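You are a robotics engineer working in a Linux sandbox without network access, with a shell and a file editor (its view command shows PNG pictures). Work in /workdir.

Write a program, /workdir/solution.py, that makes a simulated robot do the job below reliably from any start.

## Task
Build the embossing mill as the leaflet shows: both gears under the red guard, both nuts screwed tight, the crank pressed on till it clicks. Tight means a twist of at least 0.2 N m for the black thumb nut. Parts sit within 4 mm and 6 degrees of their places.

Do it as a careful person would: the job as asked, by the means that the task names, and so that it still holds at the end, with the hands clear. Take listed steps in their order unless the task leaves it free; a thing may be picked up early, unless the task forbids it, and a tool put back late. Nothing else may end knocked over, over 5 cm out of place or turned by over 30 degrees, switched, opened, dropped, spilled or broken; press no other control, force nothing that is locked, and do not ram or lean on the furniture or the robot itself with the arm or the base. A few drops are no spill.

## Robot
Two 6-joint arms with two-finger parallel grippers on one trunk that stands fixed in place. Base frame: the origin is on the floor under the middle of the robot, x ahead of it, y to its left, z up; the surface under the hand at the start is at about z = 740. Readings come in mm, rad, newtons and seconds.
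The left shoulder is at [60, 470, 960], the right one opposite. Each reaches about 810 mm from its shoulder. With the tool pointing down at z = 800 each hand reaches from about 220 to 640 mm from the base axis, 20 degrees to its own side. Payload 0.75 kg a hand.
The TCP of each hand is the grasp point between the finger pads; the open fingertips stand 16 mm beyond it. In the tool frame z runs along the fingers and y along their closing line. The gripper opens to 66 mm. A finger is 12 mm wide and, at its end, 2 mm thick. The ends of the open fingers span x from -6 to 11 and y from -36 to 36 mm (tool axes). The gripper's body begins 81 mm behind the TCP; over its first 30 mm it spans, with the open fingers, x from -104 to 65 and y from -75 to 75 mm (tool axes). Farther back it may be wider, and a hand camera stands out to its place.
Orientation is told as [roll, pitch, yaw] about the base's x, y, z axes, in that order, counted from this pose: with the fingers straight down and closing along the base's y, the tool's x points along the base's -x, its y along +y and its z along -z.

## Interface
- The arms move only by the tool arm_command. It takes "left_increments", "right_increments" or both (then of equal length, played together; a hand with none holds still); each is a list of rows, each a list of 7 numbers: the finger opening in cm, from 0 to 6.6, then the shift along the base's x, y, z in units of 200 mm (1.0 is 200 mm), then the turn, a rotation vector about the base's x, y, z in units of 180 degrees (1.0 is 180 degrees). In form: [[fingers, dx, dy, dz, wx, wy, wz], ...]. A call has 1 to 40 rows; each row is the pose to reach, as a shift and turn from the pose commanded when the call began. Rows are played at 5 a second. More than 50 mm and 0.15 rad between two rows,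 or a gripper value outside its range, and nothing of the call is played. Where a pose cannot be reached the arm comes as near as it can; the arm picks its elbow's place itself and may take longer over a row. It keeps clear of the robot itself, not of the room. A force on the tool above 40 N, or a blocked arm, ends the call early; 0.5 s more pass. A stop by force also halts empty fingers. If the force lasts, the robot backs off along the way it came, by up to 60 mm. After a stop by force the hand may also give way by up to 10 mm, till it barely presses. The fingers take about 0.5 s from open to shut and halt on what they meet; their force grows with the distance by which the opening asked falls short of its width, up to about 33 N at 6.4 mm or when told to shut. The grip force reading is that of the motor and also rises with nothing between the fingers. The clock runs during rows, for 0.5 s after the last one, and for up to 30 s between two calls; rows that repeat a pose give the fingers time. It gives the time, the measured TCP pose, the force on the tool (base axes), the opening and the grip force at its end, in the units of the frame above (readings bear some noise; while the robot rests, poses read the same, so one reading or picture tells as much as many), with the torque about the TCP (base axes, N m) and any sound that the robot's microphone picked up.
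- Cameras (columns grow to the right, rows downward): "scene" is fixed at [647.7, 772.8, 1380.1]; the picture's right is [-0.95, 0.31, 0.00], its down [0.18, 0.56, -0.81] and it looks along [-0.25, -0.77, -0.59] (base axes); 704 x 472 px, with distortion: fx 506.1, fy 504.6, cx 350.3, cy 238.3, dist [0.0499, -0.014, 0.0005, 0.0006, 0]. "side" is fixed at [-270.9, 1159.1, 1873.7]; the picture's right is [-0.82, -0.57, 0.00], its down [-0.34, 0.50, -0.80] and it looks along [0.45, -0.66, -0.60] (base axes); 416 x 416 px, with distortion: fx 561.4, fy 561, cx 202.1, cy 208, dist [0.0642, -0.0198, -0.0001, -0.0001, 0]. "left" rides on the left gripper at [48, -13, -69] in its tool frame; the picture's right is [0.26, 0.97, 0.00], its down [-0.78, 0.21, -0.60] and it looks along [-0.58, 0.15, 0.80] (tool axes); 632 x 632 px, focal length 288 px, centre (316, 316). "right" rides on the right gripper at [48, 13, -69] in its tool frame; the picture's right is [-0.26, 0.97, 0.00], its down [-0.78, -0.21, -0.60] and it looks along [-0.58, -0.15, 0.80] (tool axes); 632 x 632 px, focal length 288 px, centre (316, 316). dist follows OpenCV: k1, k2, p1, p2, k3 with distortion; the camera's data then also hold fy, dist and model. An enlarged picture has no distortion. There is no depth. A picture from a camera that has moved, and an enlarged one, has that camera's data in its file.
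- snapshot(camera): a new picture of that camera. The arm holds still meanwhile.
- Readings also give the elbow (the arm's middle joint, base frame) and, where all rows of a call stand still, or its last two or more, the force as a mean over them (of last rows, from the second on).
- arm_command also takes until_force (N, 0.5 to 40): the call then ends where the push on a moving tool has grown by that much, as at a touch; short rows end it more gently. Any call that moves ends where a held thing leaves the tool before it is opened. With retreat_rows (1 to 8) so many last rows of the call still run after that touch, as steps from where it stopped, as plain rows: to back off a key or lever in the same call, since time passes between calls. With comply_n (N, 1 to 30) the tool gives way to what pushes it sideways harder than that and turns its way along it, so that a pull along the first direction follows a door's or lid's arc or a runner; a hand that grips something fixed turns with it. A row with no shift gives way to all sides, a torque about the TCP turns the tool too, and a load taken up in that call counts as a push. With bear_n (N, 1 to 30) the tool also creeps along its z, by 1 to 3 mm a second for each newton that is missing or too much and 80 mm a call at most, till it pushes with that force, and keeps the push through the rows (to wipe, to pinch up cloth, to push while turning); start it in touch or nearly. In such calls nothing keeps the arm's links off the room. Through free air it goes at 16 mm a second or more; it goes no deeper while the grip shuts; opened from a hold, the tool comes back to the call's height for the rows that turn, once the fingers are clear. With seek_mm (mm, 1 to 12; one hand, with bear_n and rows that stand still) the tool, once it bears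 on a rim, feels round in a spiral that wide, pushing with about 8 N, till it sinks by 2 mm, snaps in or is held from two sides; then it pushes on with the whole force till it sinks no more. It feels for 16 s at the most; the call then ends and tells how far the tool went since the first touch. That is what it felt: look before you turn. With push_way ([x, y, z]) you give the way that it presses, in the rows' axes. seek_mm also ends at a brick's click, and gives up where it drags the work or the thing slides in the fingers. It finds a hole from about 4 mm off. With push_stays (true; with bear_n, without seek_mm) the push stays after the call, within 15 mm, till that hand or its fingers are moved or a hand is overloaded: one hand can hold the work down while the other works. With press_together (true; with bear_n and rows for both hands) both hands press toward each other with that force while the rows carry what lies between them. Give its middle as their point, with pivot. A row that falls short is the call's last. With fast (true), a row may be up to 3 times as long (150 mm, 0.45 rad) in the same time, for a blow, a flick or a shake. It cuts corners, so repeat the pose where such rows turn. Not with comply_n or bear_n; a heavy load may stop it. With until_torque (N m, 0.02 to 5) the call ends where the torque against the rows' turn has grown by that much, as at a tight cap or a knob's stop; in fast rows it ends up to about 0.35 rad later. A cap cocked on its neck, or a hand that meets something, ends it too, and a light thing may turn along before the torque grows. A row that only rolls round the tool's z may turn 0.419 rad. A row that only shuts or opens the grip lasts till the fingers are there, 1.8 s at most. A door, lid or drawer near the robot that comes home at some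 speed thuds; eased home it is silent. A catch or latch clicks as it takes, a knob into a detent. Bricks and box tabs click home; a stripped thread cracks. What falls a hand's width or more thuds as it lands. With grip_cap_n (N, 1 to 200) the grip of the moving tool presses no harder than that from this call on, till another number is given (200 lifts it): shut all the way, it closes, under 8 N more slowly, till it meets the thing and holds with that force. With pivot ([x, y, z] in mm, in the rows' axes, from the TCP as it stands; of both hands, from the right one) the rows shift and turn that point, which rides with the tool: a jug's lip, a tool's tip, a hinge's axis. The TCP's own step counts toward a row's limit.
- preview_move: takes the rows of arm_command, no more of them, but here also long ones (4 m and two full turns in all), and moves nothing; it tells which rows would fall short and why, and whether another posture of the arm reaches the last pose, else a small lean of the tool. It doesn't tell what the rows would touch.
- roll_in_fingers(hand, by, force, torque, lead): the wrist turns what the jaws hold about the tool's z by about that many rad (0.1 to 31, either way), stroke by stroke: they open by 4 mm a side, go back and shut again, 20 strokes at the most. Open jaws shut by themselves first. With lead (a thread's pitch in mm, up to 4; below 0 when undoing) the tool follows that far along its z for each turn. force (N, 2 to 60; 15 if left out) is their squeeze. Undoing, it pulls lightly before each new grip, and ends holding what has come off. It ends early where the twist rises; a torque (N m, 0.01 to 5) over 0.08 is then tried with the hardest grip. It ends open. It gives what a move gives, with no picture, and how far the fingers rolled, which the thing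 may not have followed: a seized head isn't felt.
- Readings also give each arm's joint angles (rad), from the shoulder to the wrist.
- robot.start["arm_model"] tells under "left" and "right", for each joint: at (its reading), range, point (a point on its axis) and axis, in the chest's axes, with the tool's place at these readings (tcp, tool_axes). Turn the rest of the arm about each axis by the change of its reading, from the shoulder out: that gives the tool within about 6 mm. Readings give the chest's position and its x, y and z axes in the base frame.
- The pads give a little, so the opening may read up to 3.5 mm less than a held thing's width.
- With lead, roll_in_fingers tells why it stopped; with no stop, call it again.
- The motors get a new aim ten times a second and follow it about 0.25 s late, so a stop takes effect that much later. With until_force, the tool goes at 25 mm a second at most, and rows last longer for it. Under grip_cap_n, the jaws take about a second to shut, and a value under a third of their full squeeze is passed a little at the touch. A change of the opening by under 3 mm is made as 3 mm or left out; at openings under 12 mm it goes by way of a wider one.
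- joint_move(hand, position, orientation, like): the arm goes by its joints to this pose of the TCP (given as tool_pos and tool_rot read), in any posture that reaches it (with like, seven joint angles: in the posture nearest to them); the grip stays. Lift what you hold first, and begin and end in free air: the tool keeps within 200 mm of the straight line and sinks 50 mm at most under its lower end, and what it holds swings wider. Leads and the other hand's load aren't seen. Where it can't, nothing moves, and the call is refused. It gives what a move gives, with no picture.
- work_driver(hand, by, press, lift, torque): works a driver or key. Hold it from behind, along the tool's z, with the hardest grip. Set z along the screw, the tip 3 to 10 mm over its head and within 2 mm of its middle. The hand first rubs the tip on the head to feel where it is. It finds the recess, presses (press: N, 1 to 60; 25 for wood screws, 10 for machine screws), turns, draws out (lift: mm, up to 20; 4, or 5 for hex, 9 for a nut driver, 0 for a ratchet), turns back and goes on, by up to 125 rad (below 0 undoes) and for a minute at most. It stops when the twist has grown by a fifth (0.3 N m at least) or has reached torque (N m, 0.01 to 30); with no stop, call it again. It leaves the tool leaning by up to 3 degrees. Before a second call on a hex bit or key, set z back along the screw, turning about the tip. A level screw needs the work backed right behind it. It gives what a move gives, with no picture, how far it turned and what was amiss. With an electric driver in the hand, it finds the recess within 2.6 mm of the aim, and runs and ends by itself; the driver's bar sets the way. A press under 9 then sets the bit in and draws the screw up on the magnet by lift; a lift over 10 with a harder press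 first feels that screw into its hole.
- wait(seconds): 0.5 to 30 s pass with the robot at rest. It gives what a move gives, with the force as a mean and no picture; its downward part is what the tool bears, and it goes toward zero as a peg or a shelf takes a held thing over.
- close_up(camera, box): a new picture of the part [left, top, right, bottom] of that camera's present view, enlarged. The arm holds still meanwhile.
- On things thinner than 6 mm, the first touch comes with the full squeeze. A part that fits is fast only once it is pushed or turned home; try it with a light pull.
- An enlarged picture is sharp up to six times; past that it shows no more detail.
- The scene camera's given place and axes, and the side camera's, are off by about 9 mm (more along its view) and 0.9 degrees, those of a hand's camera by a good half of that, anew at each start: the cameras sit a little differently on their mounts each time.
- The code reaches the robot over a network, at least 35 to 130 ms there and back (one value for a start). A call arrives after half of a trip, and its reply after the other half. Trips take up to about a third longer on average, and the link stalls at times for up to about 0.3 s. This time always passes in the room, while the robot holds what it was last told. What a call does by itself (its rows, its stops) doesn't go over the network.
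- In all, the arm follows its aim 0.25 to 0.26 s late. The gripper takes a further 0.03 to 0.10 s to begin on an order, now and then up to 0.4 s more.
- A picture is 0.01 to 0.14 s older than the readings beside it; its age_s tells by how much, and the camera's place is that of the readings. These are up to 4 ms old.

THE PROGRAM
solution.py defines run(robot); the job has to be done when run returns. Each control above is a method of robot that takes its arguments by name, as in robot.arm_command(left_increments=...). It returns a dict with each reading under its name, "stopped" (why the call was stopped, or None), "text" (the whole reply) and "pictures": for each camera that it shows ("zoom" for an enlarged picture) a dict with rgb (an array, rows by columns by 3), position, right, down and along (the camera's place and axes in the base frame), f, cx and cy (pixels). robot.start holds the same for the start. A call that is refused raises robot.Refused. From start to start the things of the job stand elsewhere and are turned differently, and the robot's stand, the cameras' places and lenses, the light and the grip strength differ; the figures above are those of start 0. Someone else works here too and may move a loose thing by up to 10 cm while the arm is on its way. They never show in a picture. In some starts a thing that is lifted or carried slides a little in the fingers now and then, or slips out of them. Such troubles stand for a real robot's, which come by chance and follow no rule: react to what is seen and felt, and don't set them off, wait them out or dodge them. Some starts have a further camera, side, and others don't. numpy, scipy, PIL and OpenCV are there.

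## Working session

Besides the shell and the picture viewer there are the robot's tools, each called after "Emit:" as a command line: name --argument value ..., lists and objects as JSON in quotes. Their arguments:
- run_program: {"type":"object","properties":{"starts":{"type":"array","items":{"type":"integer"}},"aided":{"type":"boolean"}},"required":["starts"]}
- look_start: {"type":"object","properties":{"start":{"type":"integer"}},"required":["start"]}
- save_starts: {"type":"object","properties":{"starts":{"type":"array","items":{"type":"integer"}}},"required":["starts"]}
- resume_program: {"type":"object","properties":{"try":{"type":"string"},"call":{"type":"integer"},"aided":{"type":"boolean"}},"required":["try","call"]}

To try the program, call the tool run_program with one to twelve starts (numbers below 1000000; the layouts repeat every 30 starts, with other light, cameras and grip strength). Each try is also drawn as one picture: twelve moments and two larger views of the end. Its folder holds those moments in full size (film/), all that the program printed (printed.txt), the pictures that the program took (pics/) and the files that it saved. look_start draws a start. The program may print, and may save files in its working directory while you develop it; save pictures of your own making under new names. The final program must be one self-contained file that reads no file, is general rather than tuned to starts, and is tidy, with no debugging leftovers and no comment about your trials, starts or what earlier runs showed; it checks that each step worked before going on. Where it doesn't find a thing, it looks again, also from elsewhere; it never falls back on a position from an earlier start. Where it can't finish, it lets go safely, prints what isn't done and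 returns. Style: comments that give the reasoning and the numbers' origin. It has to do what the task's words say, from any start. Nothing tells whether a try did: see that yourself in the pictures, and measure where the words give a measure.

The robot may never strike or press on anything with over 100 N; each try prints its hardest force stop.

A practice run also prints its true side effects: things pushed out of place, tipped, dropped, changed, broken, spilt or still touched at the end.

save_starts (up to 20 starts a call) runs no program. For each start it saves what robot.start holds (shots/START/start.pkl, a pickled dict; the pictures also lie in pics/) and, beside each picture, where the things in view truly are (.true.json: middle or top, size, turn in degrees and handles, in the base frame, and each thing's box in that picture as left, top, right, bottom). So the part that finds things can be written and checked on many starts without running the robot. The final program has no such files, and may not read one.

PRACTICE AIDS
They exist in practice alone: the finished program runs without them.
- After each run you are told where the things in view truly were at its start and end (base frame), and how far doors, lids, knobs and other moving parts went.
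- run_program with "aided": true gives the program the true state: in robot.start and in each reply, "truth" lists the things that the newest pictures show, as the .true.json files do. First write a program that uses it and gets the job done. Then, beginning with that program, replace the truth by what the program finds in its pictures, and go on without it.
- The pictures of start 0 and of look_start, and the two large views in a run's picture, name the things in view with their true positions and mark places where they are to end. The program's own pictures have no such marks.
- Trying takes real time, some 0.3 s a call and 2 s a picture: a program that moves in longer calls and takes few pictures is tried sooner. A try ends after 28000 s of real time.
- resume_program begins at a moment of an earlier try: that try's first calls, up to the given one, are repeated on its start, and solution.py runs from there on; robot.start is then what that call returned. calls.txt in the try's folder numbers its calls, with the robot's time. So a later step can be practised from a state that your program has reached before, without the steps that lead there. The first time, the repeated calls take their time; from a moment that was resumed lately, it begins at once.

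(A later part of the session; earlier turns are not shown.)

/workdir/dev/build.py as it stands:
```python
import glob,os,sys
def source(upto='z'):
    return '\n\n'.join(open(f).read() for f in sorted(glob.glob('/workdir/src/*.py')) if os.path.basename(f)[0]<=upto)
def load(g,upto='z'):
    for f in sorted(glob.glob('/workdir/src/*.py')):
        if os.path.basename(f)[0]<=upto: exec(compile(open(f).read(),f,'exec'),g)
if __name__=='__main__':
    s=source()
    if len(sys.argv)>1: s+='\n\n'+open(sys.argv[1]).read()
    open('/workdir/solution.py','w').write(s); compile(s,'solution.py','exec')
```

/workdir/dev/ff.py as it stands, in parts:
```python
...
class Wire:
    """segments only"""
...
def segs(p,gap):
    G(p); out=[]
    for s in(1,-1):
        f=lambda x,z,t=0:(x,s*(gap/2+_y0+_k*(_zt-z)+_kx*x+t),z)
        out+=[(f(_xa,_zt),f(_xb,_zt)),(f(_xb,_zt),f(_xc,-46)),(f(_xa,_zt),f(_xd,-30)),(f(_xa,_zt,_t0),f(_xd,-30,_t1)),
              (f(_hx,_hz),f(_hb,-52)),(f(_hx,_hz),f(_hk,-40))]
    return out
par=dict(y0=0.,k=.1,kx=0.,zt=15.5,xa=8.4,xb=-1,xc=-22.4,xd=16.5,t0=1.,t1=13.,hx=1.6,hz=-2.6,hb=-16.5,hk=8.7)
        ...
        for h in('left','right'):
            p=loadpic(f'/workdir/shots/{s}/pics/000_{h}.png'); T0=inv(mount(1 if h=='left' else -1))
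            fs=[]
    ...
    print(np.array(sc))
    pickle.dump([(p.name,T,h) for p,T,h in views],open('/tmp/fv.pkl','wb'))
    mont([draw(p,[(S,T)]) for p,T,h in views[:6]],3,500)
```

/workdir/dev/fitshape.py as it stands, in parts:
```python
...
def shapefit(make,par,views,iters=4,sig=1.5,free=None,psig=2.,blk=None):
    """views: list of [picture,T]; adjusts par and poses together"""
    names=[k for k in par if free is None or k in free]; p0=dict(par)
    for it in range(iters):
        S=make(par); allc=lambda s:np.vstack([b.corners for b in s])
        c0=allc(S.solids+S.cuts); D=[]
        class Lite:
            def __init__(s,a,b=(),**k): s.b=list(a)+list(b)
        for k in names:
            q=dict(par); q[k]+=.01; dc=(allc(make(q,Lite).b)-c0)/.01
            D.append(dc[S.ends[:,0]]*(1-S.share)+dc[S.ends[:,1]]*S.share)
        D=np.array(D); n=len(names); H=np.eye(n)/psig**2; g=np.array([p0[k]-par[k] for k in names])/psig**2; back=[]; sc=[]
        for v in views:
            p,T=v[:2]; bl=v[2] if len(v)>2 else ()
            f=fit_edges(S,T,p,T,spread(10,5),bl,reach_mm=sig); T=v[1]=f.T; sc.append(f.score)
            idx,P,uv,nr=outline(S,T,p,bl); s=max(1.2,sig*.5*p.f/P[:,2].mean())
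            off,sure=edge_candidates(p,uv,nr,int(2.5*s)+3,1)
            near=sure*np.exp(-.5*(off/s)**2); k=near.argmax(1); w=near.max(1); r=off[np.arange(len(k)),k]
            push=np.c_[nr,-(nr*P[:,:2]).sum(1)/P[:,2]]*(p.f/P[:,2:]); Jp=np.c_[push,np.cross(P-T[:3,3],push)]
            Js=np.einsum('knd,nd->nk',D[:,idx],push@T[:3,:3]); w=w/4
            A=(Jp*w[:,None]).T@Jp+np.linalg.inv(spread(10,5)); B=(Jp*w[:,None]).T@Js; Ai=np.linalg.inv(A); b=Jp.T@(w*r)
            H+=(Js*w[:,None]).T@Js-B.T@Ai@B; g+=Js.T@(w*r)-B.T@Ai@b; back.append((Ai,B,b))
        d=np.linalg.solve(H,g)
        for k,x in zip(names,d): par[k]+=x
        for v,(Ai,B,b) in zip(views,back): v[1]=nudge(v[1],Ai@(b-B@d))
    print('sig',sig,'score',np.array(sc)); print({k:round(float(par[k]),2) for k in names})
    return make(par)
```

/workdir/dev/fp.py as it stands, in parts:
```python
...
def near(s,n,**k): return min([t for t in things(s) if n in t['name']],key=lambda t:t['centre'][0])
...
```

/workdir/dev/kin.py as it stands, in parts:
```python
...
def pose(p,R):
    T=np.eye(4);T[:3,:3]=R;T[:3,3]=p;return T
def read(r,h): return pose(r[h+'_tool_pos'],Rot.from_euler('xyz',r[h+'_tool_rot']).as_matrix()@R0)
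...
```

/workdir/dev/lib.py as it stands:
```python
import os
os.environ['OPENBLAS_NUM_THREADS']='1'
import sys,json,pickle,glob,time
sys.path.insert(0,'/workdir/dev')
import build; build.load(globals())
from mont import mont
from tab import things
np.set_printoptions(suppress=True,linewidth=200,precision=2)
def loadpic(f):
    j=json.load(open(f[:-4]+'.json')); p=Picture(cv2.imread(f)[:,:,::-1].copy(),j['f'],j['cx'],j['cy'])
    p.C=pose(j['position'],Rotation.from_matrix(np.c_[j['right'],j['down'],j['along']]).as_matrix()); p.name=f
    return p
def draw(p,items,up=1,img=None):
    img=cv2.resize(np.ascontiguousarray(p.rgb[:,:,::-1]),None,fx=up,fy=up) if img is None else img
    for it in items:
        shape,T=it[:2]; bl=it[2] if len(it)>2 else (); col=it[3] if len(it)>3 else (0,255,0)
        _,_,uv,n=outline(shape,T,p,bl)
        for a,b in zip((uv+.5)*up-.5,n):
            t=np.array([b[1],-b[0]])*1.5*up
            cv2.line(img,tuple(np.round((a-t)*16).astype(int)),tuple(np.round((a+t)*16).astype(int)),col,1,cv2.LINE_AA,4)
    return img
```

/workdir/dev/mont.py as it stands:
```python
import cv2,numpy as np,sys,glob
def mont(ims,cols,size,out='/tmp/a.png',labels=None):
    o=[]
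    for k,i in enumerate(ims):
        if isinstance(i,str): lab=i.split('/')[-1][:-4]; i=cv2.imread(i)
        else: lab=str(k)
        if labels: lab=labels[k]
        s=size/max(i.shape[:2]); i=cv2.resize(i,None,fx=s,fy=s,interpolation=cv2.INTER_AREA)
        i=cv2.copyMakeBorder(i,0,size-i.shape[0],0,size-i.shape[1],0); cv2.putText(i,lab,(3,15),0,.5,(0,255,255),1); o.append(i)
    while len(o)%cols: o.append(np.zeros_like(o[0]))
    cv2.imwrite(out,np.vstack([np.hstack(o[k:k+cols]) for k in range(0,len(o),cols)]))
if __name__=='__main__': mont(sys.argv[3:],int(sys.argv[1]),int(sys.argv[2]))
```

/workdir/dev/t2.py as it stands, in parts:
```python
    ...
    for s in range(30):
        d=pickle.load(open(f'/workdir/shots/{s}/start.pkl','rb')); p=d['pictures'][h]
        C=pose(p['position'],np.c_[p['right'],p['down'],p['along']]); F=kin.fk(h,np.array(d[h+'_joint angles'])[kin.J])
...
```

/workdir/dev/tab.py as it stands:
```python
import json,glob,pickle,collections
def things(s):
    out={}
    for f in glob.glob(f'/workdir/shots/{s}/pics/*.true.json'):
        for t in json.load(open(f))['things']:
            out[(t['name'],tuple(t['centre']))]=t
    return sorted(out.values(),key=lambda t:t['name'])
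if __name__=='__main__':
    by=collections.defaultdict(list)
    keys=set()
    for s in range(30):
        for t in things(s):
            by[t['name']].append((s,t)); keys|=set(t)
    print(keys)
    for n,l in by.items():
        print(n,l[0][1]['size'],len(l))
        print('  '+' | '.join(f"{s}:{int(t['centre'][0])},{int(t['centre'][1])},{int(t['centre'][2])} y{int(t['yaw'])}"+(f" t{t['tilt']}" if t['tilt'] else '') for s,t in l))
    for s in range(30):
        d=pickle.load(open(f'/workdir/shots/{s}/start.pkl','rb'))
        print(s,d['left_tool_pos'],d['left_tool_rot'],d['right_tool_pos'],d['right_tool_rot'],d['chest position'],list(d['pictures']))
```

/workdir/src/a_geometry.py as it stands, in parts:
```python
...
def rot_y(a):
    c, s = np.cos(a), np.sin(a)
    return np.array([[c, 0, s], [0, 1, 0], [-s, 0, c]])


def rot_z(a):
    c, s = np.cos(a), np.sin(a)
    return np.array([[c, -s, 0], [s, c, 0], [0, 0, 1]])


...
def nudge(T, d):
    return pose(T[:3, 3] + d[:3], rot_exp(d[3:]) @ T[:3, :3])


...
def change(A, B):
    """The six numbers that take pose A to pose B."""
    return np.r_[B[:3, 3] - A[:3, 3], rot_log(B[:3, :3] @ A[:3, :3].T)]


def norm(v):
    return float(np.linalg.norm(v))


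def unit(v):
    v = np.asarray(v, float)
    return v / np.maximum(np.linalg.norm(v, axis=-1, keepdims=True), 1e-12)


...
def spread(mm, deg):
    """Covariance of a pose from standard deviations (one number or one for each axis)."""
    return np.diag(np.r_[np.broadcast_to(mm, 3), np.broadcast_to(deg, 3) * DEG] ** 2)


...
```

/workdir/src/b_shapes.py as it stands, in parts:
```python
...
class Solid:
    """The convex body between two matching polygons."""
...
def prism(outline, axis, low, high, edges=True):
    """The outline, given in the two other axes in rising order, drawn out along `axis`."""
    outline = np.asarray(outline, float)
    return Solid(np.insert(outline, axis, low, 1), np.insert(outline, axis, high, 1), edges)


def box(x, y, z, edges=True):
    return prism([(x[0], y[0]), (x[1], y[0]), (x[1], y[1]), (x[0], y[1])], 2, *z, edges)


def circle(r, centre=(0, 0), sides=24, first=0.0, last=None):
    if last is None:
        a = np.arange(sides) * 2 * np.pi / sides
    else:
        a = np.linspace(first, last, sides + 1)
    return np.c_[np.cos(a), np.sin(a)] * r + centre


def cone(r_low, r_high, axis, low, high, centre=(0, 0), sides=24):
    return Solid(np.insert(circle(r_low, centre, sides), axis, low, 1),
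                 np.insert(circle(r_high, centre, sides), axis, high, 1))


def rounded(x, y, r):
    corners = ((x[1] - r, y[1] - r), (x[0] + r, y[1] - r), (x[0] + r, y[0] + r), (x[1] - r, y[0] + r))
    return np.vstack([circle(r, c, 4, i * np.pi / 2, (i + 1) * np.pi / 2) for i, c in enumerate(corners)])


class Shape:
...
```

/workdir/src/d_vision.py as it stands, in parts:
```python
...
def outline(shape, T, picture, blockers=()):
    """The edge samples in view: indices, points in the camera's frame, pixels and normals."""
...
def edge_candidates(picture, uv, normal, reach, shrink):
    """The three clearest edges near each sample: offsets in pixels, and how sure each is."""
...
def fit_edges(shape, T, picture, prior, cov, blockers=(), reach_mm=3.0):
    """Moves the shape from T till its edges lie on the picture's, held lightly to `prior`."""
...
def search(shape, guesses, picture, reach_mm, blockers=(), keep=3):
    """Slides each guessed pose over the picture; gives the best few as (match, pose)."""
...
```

View /tmp/a.png

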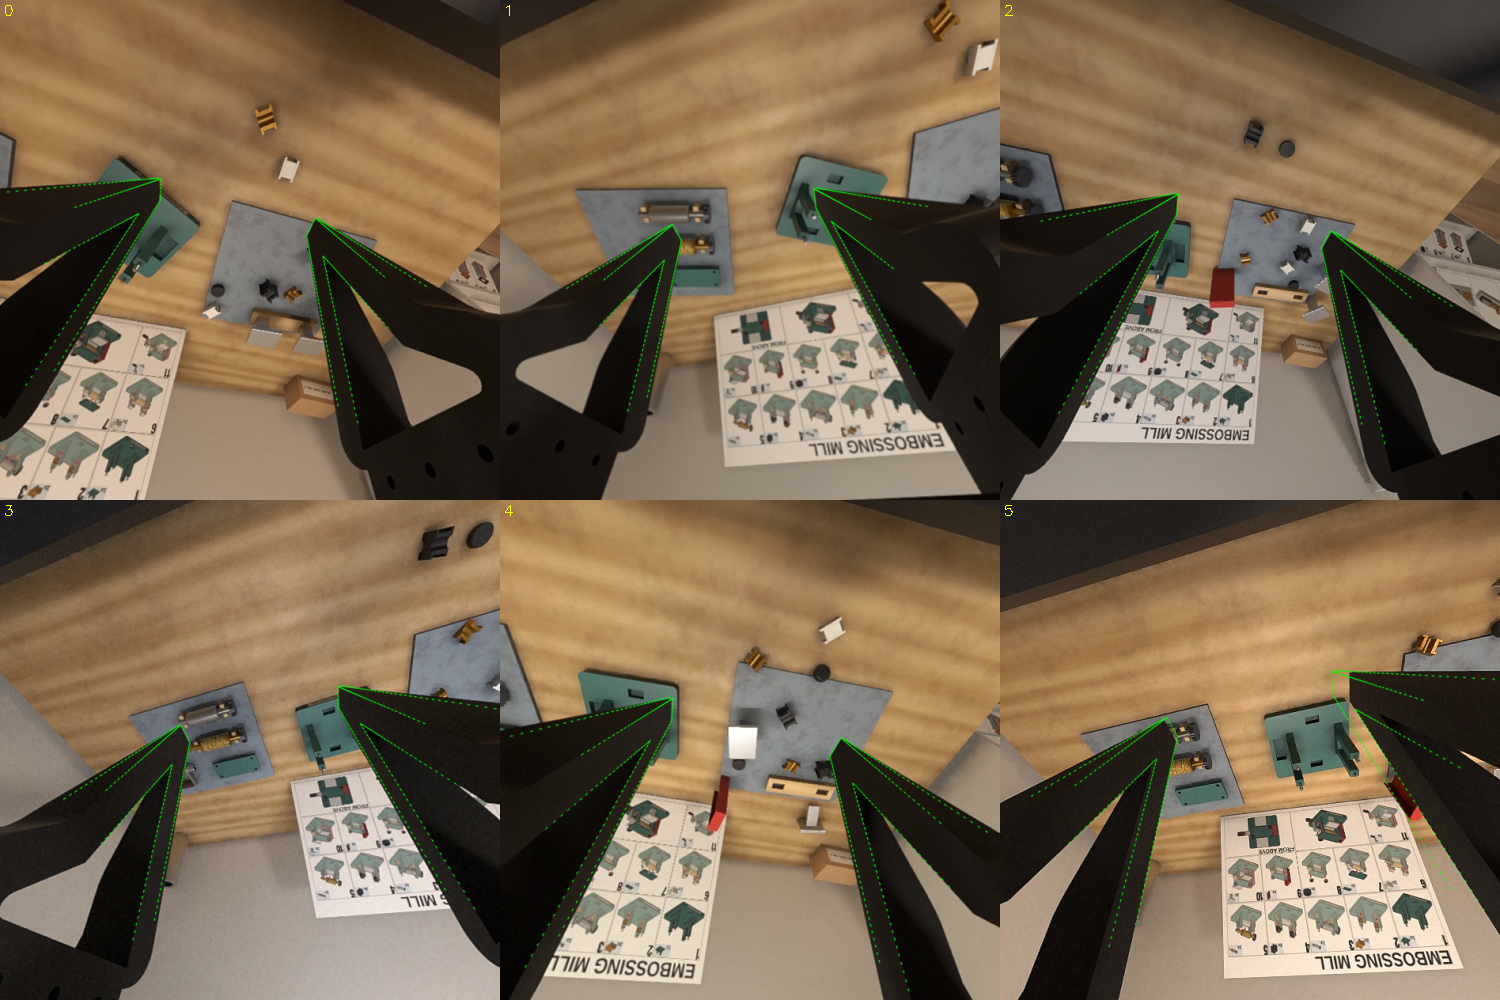

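```bash
cd /workdir/dev; cat > ff2.py <<'EOF'
from ff import *
S=Wire(segs(par,66))
def cal(S,p,T0):
    m=search(S,[nudge(T0,np.r_[x,y,z,0,0,0]) for z in range(-18,19,3) for x in(-8,0,8) for y in (-8,0,8)],p,5,keep=4)
    return max([fit_edges(S,T,p,T0,spread(6,.6),reach_mm=2) for _,T in m],key=lambda f:f.score)
P=[]
for s in range(30):
    d=pickle.load(open(f'/workdir/shots/{s}/start.pkl','rb'))
    for h in('left','right'):
        p=loadpic(f'/workdir/shots/{s}/pics/000_{h}.png'); M=inv(kin.read(d,h))@p.C; M[:3,3]=[48,-13 if h=='left' else 13,-69]; P.append([p,inv(M),None,66])
f11=sorted(glob.glob('/workdir/runs/008_start11/pics/*left.png'))[1:]
names=list(par); p0=dict(par)
for outer in range(3):
    S=Wire(segs(par,66)); sc=[]
    for v in P: f=cal(S,v[0],v[1]); v[2]=f.T; sc.append(f.score)
    print(np.round(np.percentile(sc,[0,10,50,100]),2))
    extra={22:[(loadpic(f),g) for f,g in zip(f11,(66.1,39.9,20.1))]}
    for it in range(4):
        n=len(names); H=np.eye(n)/3**2; H[1,1]=H[2,2]=1/.1**2; g=H@np.array([p0[k]-par[k] for k in names]); back=[]
        for i,(p,T0,T,_) in enumerate(P):
            A=np.linalg.inv(spread(5,.5)); C=change(inv(T0),inv(T)); b=-A@change(T0,T); B=np.zeros((6,n))
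            for p,gap in [(p,66)]+extra.get(i,[])*3:
                S=Wire(segs(par,gap)); D=[]
                for k in names:
                    q=dict(par); q[k]+=.001; dc=(np.array(segs(q,gap)).reshape(-1,3)-S.corners)/.001; D.append(dc[S.ends[:,0]]*(1-S.share)+dc[S.ends[:,1]]*S.share)
                D=np.array(D); idx,X,uv,nr=outline(S,T,p); s=[4,2.5,1.5,1.2][it]
                if gap<30: k=S.points[idx,1]>0; idx,X,uv,nr=idx[k],X[k],uv[k],nr[k]
                off,sure=edge_candidates(p,uv,nr,int(2.5*s)+3,1); near=sure*np.exp(-.5*(off/s)**2); k=near.argmax(1); w=near.max(1)/4; r=off[np.arange(len(k)),k]
                push=np.c_[nr,-(nr*X[:,:2]).sum(1)/X[:,2]]*(p.f/X[:,2:]); Jp=np.c_[push,np.cross(X-T[:3,3],push)]; Js=np.einsum('knd,nd->nk',D[:,idx],push@T[:3,:3])
                A=A+(Jp*w[:,None]).T@Jp; B+=(Jp*w[:,None]).T@Js; b+=Jp.T@(w*r); H+=(Js*w[:,None]).T@Js; g+=Js.T@(w*r)
            Ai=np.linalg.inv(A); H-=B.T@Ai@B; g-=B.T@Ai@b; back.append((Ai,B,b))
        d=np.linalg.solve(H,g)
        for k,x in zip(names,d): par[k]+=x
        for v,(Ai,B,b) in zip(P,back): v[2]=nudge(v[2],Ai@(b-B@d))
    print({k:round(float(par[k]),3) for k in names})
E=np.array([change(v[1],v[2]) for v in P])*[1,1,1,57,57,57]; E2=np.array([change(inv(v[1]),inv(v[2])) for v in P])[:,:3]
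print(E[::2].mean(0),E[1::2].mean(0),E.std(0),np.abs(E).max(0),E2.mean(0),E2.std(0)); print(np.sqrt(np.diag(np.linalg.inv(H))))
pickle.dump((par,[(v[0].name,v[2]) for v in P]),open('/tmp/fv.pkl','wb'))
S=Wire(segs(par,66)); mont([draw(P[i][0],[(S,P[i][2])]) for i in np.argsort(sc)[:2]]+[draw(p,[(Wire(segs(par,g)),P[22][2])]) for p,g in extra[22][1:]],2,632)
EOF
time python3 ff2.py
```

```text
[0.44 0.47 0.53 0.6 ]
{'y0': 0.054, 'k': 0.103, 'kx': 0.014, 'zt': 16.515, 'xa': 7.854, 'xb': -2.035, 'xc': -24.363, 'xd': 16.708, 't0': 1.067, 't1': 18.265, 'hx': 1.435, 'hz': -1.057, 'hb': -16.746, 'hk': 9.094}
[0.74 0.78 0.83 0.9 ]
{'y0': 0.052, 'k': 0.103, 'kx': 0.014, 'zt': 16.512, 'xa': 7.842, 'xb': -2.033, 'xc': -24.361, 'xd': 16.712, 't0': 1.11, 't1': 18.251, 'hx': 1.437, 'hz': -1.059, 'hb': -16.745, 'hk': 9.094}
[0.74 0.78 0.83 0.9 ]
{'y0': 0.052, 'k': 0.103, 'kx': 0.014, 'zt': 16.512, 'xa': 7.842, 'xb': -2.033, 'xc': -24.361, 'xd': 16.712, 't0': 1.11, 't1': 18.25, 'hx': 1.437, 'hz': -1.058, 'hb': -16.745, 'hk': 9.094}
[-0.43  0.1   1.65  0.02 -0.12 -0.07] [ 0.01 -0.24 -1.14 -0.    0.04 -0.11] [3.15 2.97 6.8  0.28 0.27 0.26] [ 9.82  7.32 16.71  0.81  0.73  0.75] [ 0.14 -0.11 -0.24] [4.25 3.04 6.08]
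[0.07 0.   0.   0.64 0.57 0.57 0.61 0.58 0.11 0.25 0.56 0.62 0.61 0.58]
real	0m12.435s
user	0m12.079s
sys	0m0.332s
```

View /tmp/a.png

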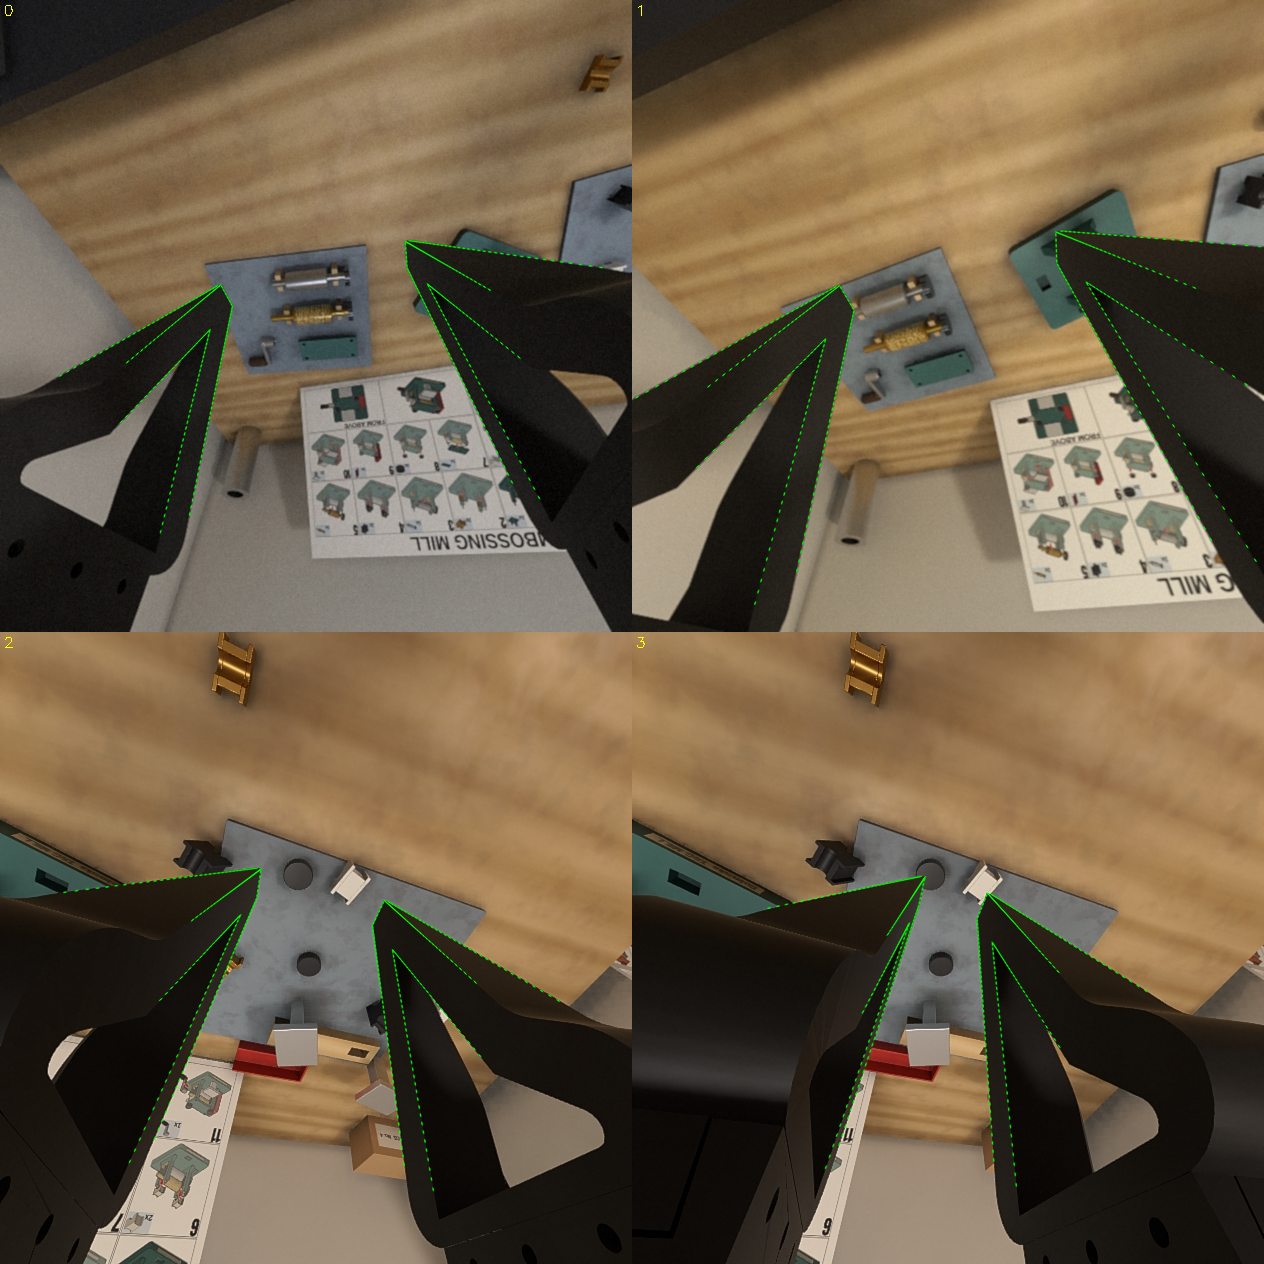

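```bash
cd /workdir
python3 - <<'EOF'
import sys; sys.path.insert(0,'dev')
from lib import *
A=[]
for s in range(30):
    d=pickle.load(open(f'shots/{s}/start.pkl','rb')); m=d['arm_model']['left']
    A.append(np.r_[d['chest position'],np.ravel(d['chest axes']),m['point'][0],m['point'][1],d['left_tool_pos'],d['right_tool_pos']])
A=np.array(A); print(A.min(0),A.max(0),sep='\n'); print(d['arm_model']['left']); print(d.keys()); print(d['pictures']['scene'].keys())
p=d['pictures']['scene']; print({k:v for k,v in p.items() if k!='rgb'})
EOF
cat runs/009_start8/printed.txt; python3 dev/mont.py 2 704 shots/{3,13,20,28}/pics/000_scene.png
```

```text
[  -0.2   -0.3  959.8    1.     0.     0.    -0.     1.     0.     0.     0.     1.    60.   470.   -48.1   60.   470.     0.   275.1   40.6 1005.2  265.9 -294.3 1006.9]
[   0.2    0.1  960.2    1.     0.     0.     0.     1.     0.     0.     0.     1.    60.   470.   -48.    60.   470.     0.   397.7  714.1 1108.9  422.1  -87.7 1138. ]
{'at': [0.65624, 0.24417, 0.0, 1.42716, -0.00017, 1.48336, 0.65415], 'range': [[-3.05433, 3.05433], [-1.81514, 1.22173], [0.0, 0.0], [0.03491, 3.10669], [-3.05433, 3.05433], [-1.8326, 2.19911], [-3.05433, 3.05433]], 'point': [[60.0, 470.0, -48.0], [60.0, 470.0, 0.0], [60.0, 470.0, 0.0], [163.2, 390.5, 276.7], [320.9, 269.1, 256.6], [399.7, 208.3, 246.6], [398.6, 209.2, 141.9]], 'axis': [[0.0, 0.0, -1.0], [0.6102, 0.7922, 0.0], [0.0, 0.0, 0.0], [0.6102, 0.7922, 0.0], [-0.7882, 0.6071, 0.1003], [0.6102, 0.7922, 0.0002], [0.0102, -0.0081, 0.9999]], 'slides': [False, False, False, False, False, False, False], 'tcp': [397.7, 210.0, 46.9], 'tool_axes': [[-1.0, 0.0014, 0.0095], [0.0015, 1.0, 0.0081], [-0.0095, 0.0081, -0.9999]]}
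dict_keys(['stopped', 'text', 'clock', 'left_tool_pos', 'left_tool_rot', 'left_wrist_force', 'left_wrist_torque', 'left_finger_gap', 'left_gripper_force', 'left_joint angles', 'left_elbow', 'right_tool_pos', 'right_tool_rot', 'right_wrist_force', 'right_wrist_torque', 'right_finger_gap', 'right_gripper_force', 'right_joint angles', 'right_elbow', 'chest position', 'chest axes', 'pictures', 'arm_model'])
dict_keys(['position', 'right', 'down', 'along', 'f', 'cx', 'cy', 'fy', 'dist', 'model', 'age_s', 'rgb'])
{'position': array([ 188.4,  789.1, 1946.7]), 'right': array([-0.9 , -0.44,  0.  ]), 'down': array([-0.35,  0.71, -0.61]), 'along': array([ 0.27, -0.55, -0.79]), 'f': 626.6, 'cx': 350.3, 'cy': 238.3, 'fy': 624.6, 'dist': array([ 0.05, -0.01,  0.  ,  0.  ,  0.  ]), 'model': 'radial', 'age_s': 0.056}
[-1.2  0.3 -3.8] [2.0, -2.2, 4.4] [0.28, 0.17, -0.04] 40.0 None ([406.0, 3.0, 798.0], 57.0, 0)
[ 4.   6.5 -5.3] [2.6, 2.5, 8.2] [-0.02, 0.15, 0.09] 13.9 None ([406.0, 3.0, 798.0], 57.0, 0)
[ 9.  -1.2 -7.1] [22.1, -20.9, 0.2] [0.05, 0.16, 0.14] 14.2 None ([395.0, 19.0, 798.0], 63.0, 0)
[-7.2 -5.1 -9.4] [-3.6, 3.0, -0.7] [-0.12, -0.21, 0.02] 0.0 stopped in row 8 (left hand): the held thing left the tool; the commanded pose is now the measured one ([395.0, 19.0, 798.0], 63.0, 0)
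[-4.7 -5.5 -4.3] [-8.2, 14.2, 1.5] [-0.31, -0.15, -0.02] 0.0 None ([395.0, 19.0, 798.0], 63.0, 0)
[ -7.1  -2.4 -25.3] [-0.3, 1.9, -6.3] [-0.31, -0.14, 0.01] 0.0 None ([395.0, 19.0, 798.0], 63.0, 0)
[ -7.   -2.7 -27.2] [-0.1, 1.1, -6.6] [-0.28, -0.14, -0.02] 0.0 None ([395.0, 19.0, 798.0], 63.0, 0)
[-4.9 -6.3 -0.1] [2.1, -2.5, 4.1] [0.28, 0.18, -0.02] 0.0 None ([395.0, 19.0, 798.0], 63.0, 0)
[-4.7 -6.4 -1.5] [1.6, -2.2, 3.3] [0.28, 0.21, 0.0] 40.0 None ([395.0, 19.0, 798.0], 63.0, 0)
[ -5.7  -5.1 -27.1] [-0.9, -0.6, -6.7] [-0.33, -0.14, -0.03] 40.0 None ([395.0, 19.0, 798.0], 63.0, 0)
```

View /tmp/a.png

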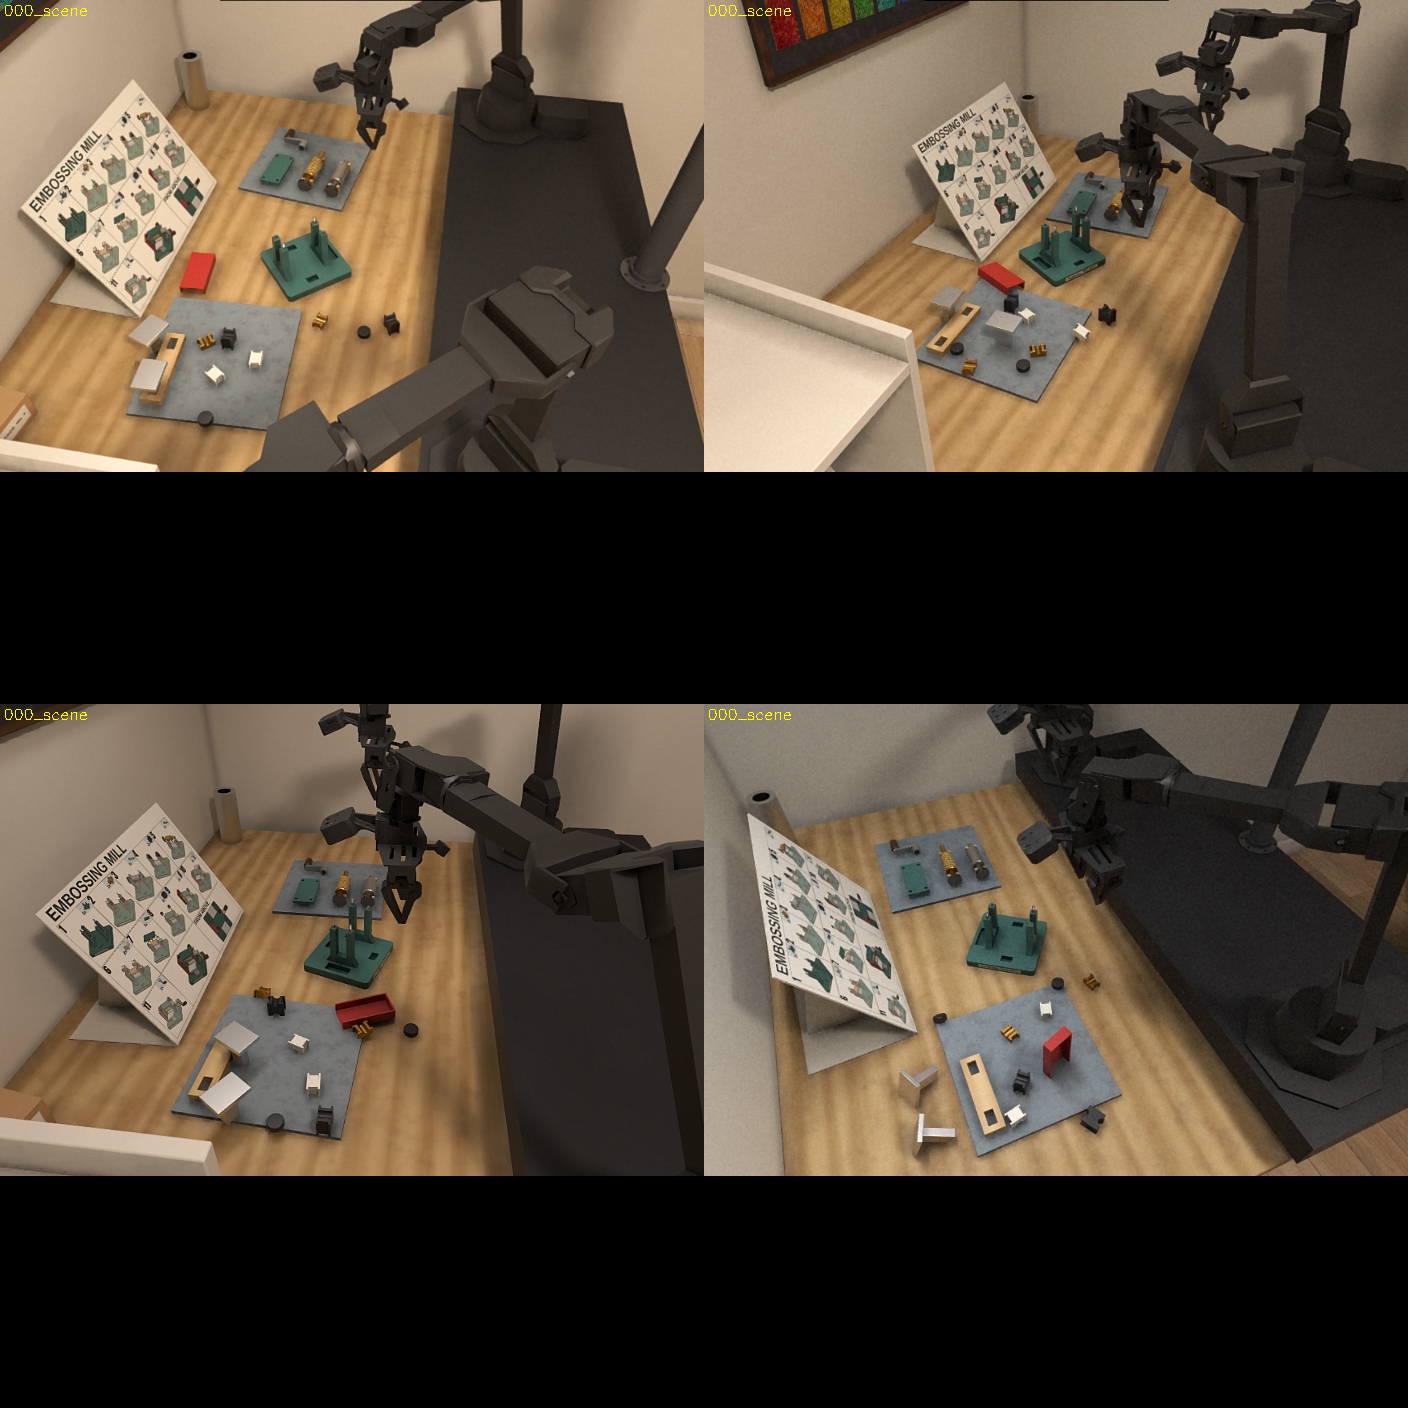

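```bash
cd /workdir; cat >> src/b_shapes.py <<'EOF'


class Wire:
    """Straight edges alone, all of them in view."""

    def __init__(self, segments, step=1.5):
        points = [np.linspace(a, b, int(norm(np.subtract(a, b)) / step) + 2)[1:-1] for a, b in segments]
        self.points = np.vstack(points)
        self.along = np.vstack([[unit(p[-1] - p[0])] * len(p) for p in points])
        self.middle, self.radius = np.zeros(3), np.linalg.norm(self.points, axis=1).max()

    def visible_edges(self, eye):
        return np.arange(len(self.points))
EOF
cat > src/c_models.py <<'EOF'
# ----------------------------------------------------------------------------------------
# The kit and the hand. All sizes are measured from close-up pictures, to about 0.2 mm.
# The mill's frame has its origin on the table midway between the posts, x along the rollers
# toward the crank and z up. Each part's frame has the mill's axes when the part is in place.
# ----------------------------------------------------------------------------------------

POST_X, POST_TOP, SLOT_FLOOR = 44.0, 99.3, 35.4
DECK_Z, SOCKET_FLOOR = 16.7, 5.3
STUD_Y, STUD_TOP, PIN_TOP = 18.0, 115.8, 106.5


def base_shape():
    solids = [prism(rounded((-84, 64), (-72, 72), 8.3), 2, 0, DECK_Z)]
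    cuts = [box((-76.1, -56.6), (-25.2, 25.2), (SOCKET_FLOOR, DECK_Z))]
    for s in (1, -1):
        x = sorted((s * 37.3, s * 50.7))
        solids.append(prism([(-33.4, DECK_Z), (33.4, DECK_Z), (23.9, SLOT_FLOOR), (-23.9, SLOT_FLOOR)], 0, *x))
        cuts.append(box((-12, 12), sorted((s * 42.9, s * 57.0)), (SOCKET_FLOOR, DECK_Z)))
        for t in (1, -1):
            post = [(11.5, SLOT_FLOOR), (23.9, SLOT_FLOOR), (23.9, 98), (22.9, POST_TOP), (12.5, POST_TOP), (11.5, 98)]
            solids.append(prism(np.multiply(post, (t, 1)), 0, *x))
            top, centre = STUD_TOP if s == t else PIN_TOP, (s * POST_X, t * STUD_Y)
            solids += [cone(2.9, 2.9, 2, POST_TOP, top - 1.8, centre, 12), cone(2.9, 2, 2, top - 1.8, top, centre, 12)]
    return Shape(solids, cuts, 3.0)


def bearing_shape(height, grooves):
    z = (-height / 2, height / 2)
    solids = [box((-7.55, 7.55), (-11, 11), z)] + [box(x, (-15, 15), z) for x in ((-10.4, -7.55), (7.55, 10.4))]
    cuts = [prism(circle(6.2, (0, 0), 10, 0, -s * np.pi) + (0, s * z[1]), 0, -10.4, 10.4) for s in grooves]
    return Shape(solids, cuts, 1.4)


def roller_shape(end):
    return Shape([cone(15, 15, 0, -31, 31, sides=32), cone(6, 6, 0, -59, -31), cone(6, 6, 0, 31, end),
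                  cone(16.6, 16.6, 0, -67, -59, sides=32)], (), 2.5)


def crank_shape():
    """The origin is the bore's mouth; the arm points along -z."""
    knob = (0, -48.5)
    arm = np.vstack([circle(10, (0, 0), 8, 0, np.pi), circle(7.2, knob, 8, np.pi, 2 * np.pi)])
    return Shape([cone(10, 10, 0, 0, 17.7), prism(arm, 0, 17.7, 23.6), cone(6, 10, 0, 23.6, 29, knob),
                  cone(10, 10, 0, 29, 56.5, knob), cone(10, 6, 0, 56.5, 62, knob)], [cone(6.2, 6.2, 0, 0, 12)], 2.0)


SHAPES = {
    'base': base_shape(),
    'bronze': bearing_shape(14, [1]),
    'spacer': bearing_shape(31, [1, -1]),
    'white': bearing_shape(18, [-1]),
    'steel': roller_shape(55),
    'brass': roller_shape(73),
    'plate': Shape([prism(rounded((-54, 54), (-25, 25), 3), 2, -4, 4)],
                   [cone(3.55, 3.55, 2, -4, 4, (s * POST_X, t * STUD_Y), 16) for s in (1, -1) for t in (1, -1)], 2.0),
    'nut': Shape([cone(12.8, 12.8, 2, -7, 6, sides=32), cone(12.8, 12, 2, 6, 7, sides=32)], (), 1.2),
    'guard': Shape([box((-9.4, 9.4), (-25, 25), (0, 99))], [box((-6.4, 9.4), (-22.1, 22.1), (0, 96.2))], 2.5),
    'table': Shape([box((-29, 29), (-22, 22), (52.8, 60)), box((-11.6, 11.6), (-6.75, 6.75), (0, 52.8))], (), 2.0),
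    'crank': crank_shape(),
}

TIP_Z, TIP_X = 16.5, 2.9        # the middle of the fingertips in the tool frame
FULL_GAP = 66.0


def finger_inside(z):
    """The inner faces part toward the hand, so a flat-sided thing is pinched by the tips."""
    return 0.103 * (TIP_Z - z)


def finger_shape(side):
    def section(x_low, x_high, y_out, z):
        y_in = finger_inside(z)
        return [(x_low, side * y_in, z), (x_high, side * y_in, z), (x_high, side * y_out, z), (x_low, side * y_out, z)]

    sections = [section(-2, 7.8, 1.2, TIP_Z), section(-20.5, 17.7, 25.5, -35), section(-26, 33, 31, -47),
                section(-26, 34, 32, -63), section(-21, 27, 32, -81)]
    return Shape([Solid(a, b) for a, b in zip(sections, sections[1:])], (), 4.0)


def finger_edges():
    """The straight edges of the open fingers' inner faces, their windows and their backs."""
    segments = []
    for side in (1, -1):
        def at(x, z, back=0.0):
            return x, side * (FULL_GAP / 2 + 0.05 + 0.014 * x + finger_inside(z) + back), z

        front, rear, window = at(7.84, TIP_Z), at(-2.03, TIP_Z), at(1.44, -1.06)
        segments += [(front, rear), (rear, at(-24.36, -46)), (front, at(16.71, -30)),
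                     (at(7.84, TIP_Z, 1.11), at(16.71, -30, 18.25)), (window, at(-16.75, -52)), (window, at(9.09, -40))]
    return Wire(segments)


FINGERS = {side: finger_shape(side) for side in (1, -1)}
FINGER_EDGES = finger_edges()
# The rail, the motor and wrist, the block on the far side, and the hand camera on its stalk.
PALM = Shape([box((-26, 32), (-75, 75), (-113, -81)), box((-32, 32), (-32, 32), (-225, -113)),
              box((-106, -30), (-26, 26), (-150, -95)), box((30, 72), (-30, 30), (-100, -62))], (), 6.0)
EOF
cat > src/e_arm.py <<'EOF'
# ----------------------------------------------------------------------------------------
# One arm: its linkage, what its readings get wrong, and its moves.
# ----------------------------------------------------------------------------------------

REAL_JOINTS = [0, 1, 3, 4, 5, 6]            # the third of the seven readings is a fixed joint
UPPER_ARM = np.array([59.5, 0, 300.0])      # link lengths as in robot.start["arm_model"]
FOREARM, HAND_LENGTH = 300.0, 199.8
DOWN = np.diag([-1.0, 1.0, -1.0])           # the tool's axes at roll, pitch and yaw 0


class Linkage:
    def __init__(self, name, start):
        model = start['arm_model'][name]
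        self.sign = -1 if name == 'left' else 1
        self.shoulder = np.add(start['chest position'], model['point'][1]).round()
        self.low, self.high = np.array(model['range'])[REAL_JOINTS].T

    def frames(self, q):
        """The tool's pose, with each joint's axis and a point on it."""
        s = self.sign
        R1 = rot_z(s * q[0])
        R2 = R1 @ rot_y(q[1])
        R3 = R2 @ rot_y(q[2])
        R4 = R3 @ rot_z(s * q[3])
        R6 = R4 @ rot_y(q[4]) @ rot_z(s * q[5])
        elbow = self.shoulder + R2 @ UPPER_ARM
        wrist = elbow + FOREARM * R3[:, 2]
        axes = np.array([s * UP, R1[:, 1], R1[:, 1], s * R3[:, 2], R4[:, 1], s * R6[:, 2]])
        points = np.array([self.shoulder, self.shoulder, elbow, wrist, wrist, wrist])
        return pose(wrist + HAND_LENGTH * R6[:, 2], R6), axes, points

    def forward(self, q):
        return self.frames(q)[0]

    def jacobian(self, q):
        T, axes, points = self.frames(q)
        return np.c_[np.cross(axes, T[:3, 3] - points), axes].T

    def inverse(self, T):
        """Joint angles (elbow up) for one pose or a stack of them; nan where it is too far."""
        R, w = T[..., :3, :3], T[..., :3, 3] - HAND_LENGTH * T[..., :3, 2] - self.shoulder
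        upper, offset = norm(UPPER_ARM), np.arctan2(UPPER_ARM[0], UPPER_ARM[2])
        cosine = ((w * w).sum(-1) - upper ** 2 - FOREARM ** 2) / (2 * upper * FOREARM)
        bend = np.arccos(np.where(abs(cosine) <= 1, cosine, np.nan))
        heading = np.arctan2(w[..., 1], w[..., 0])
        lift = (np.arctan2(np.hypot(w[..., 0], w[..., 1]), w[..., 2]) - offset
                - np.arctan2(FOREARM * np.sin(bend), upper + FOREARM * np.cos(bend)))
        pitch = lift + bend + offset
        c, s = np.cos(heading), np.sin(heading)
        forearm = np.stack([np.stack([c * np.cos(pitch), s * np.cos(pitch), -np.sin(pitch)], -1),
                            np.stack([-s, c, 0 * c], -1),
                            np.stack([c * np.sin(pitch), s * np.sin(pitch), np.cos(pitch)], -1)], -2)
        M = forearm @ R
        return np.stack([self.sign * heading, lift, bend + offset, self.sign * np.arctan2(M[..., 1, 2], M[..., 0, 2]),
                         np.arccos(M[..., 2, 2].clip(-1, 1)), self.sign * np.arctan2(M[..., 2, 1], -M[..., 2, 0])], -1)
EOF
cat > dev/t3.py <<'EOF'
from lib import *
import kin
par,vs=pickle.load(open('/tmp/fv.pkl','rb'))
def hand(T,g): return [(FINGERS[s],T@pose([0,s*g/2,0])) for s in(1,-1)]
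T=vs[22][1]; f11=sorted(glob.glob('/workdir/runs/008_start11/pics/*left.png'))[1:]; ims=[]
for f,g in zip(f11,(66,40,20,0)):
    p=loadpic(f); p.rgb=((p.rgb/255)**.5*255).astype(np.uint8); ims.append(draw(p,hand(T,g)))
d=pickle.load(open('/workdir/shots/11/start.pkl','rb')); L=Linkage('left',d)
log=pickle.load(open('/workdir/runs/008_start11/log.pkl','rb'))[-5:]
for l,f in zip(log,sorted(glob.glob('/workdir/runs/008_start11/pics/*zoom.png'))[-5:]):
    p=loadpic(f); q=np.array(l[-1])[REAL_JOINTS]; T=inv(p.C)@L.forward(q); print(np.abs(L.inverse(L.forward(q))-q).max())
    S=Shape([Solid(*np.split(b.corners+[0,s*33,0],2)) for s in(1,-1) for b in FINGERS[s].solids])
    m=search(S,[nudge(T,np.r_[0,0,z,0,0,a*DEG]) for z in(-10,0,10) for a in(-5,0,5)],p,40); T=fit_edges(S,m[0][1],p,m[0][1],spread(8,3),reach_mm=3).T
    p.rgb=((p.rgb/255)**.5*255).astype(np.uint8); ims.append(draw(p,hand(T,66)+[(PALM,T,(),(0,0,255))]))
mont(ims,3,500)
EOF
cd dev; time python3 t3.py
```

```text
5.551115123125783e-16
8.881784197001252e-16
4.440892098500626e-16
4.440892098500626e-16
6.661338147750939e-16
real	0m1.107s
user	0m0.989s
sys	0m0.096s
```

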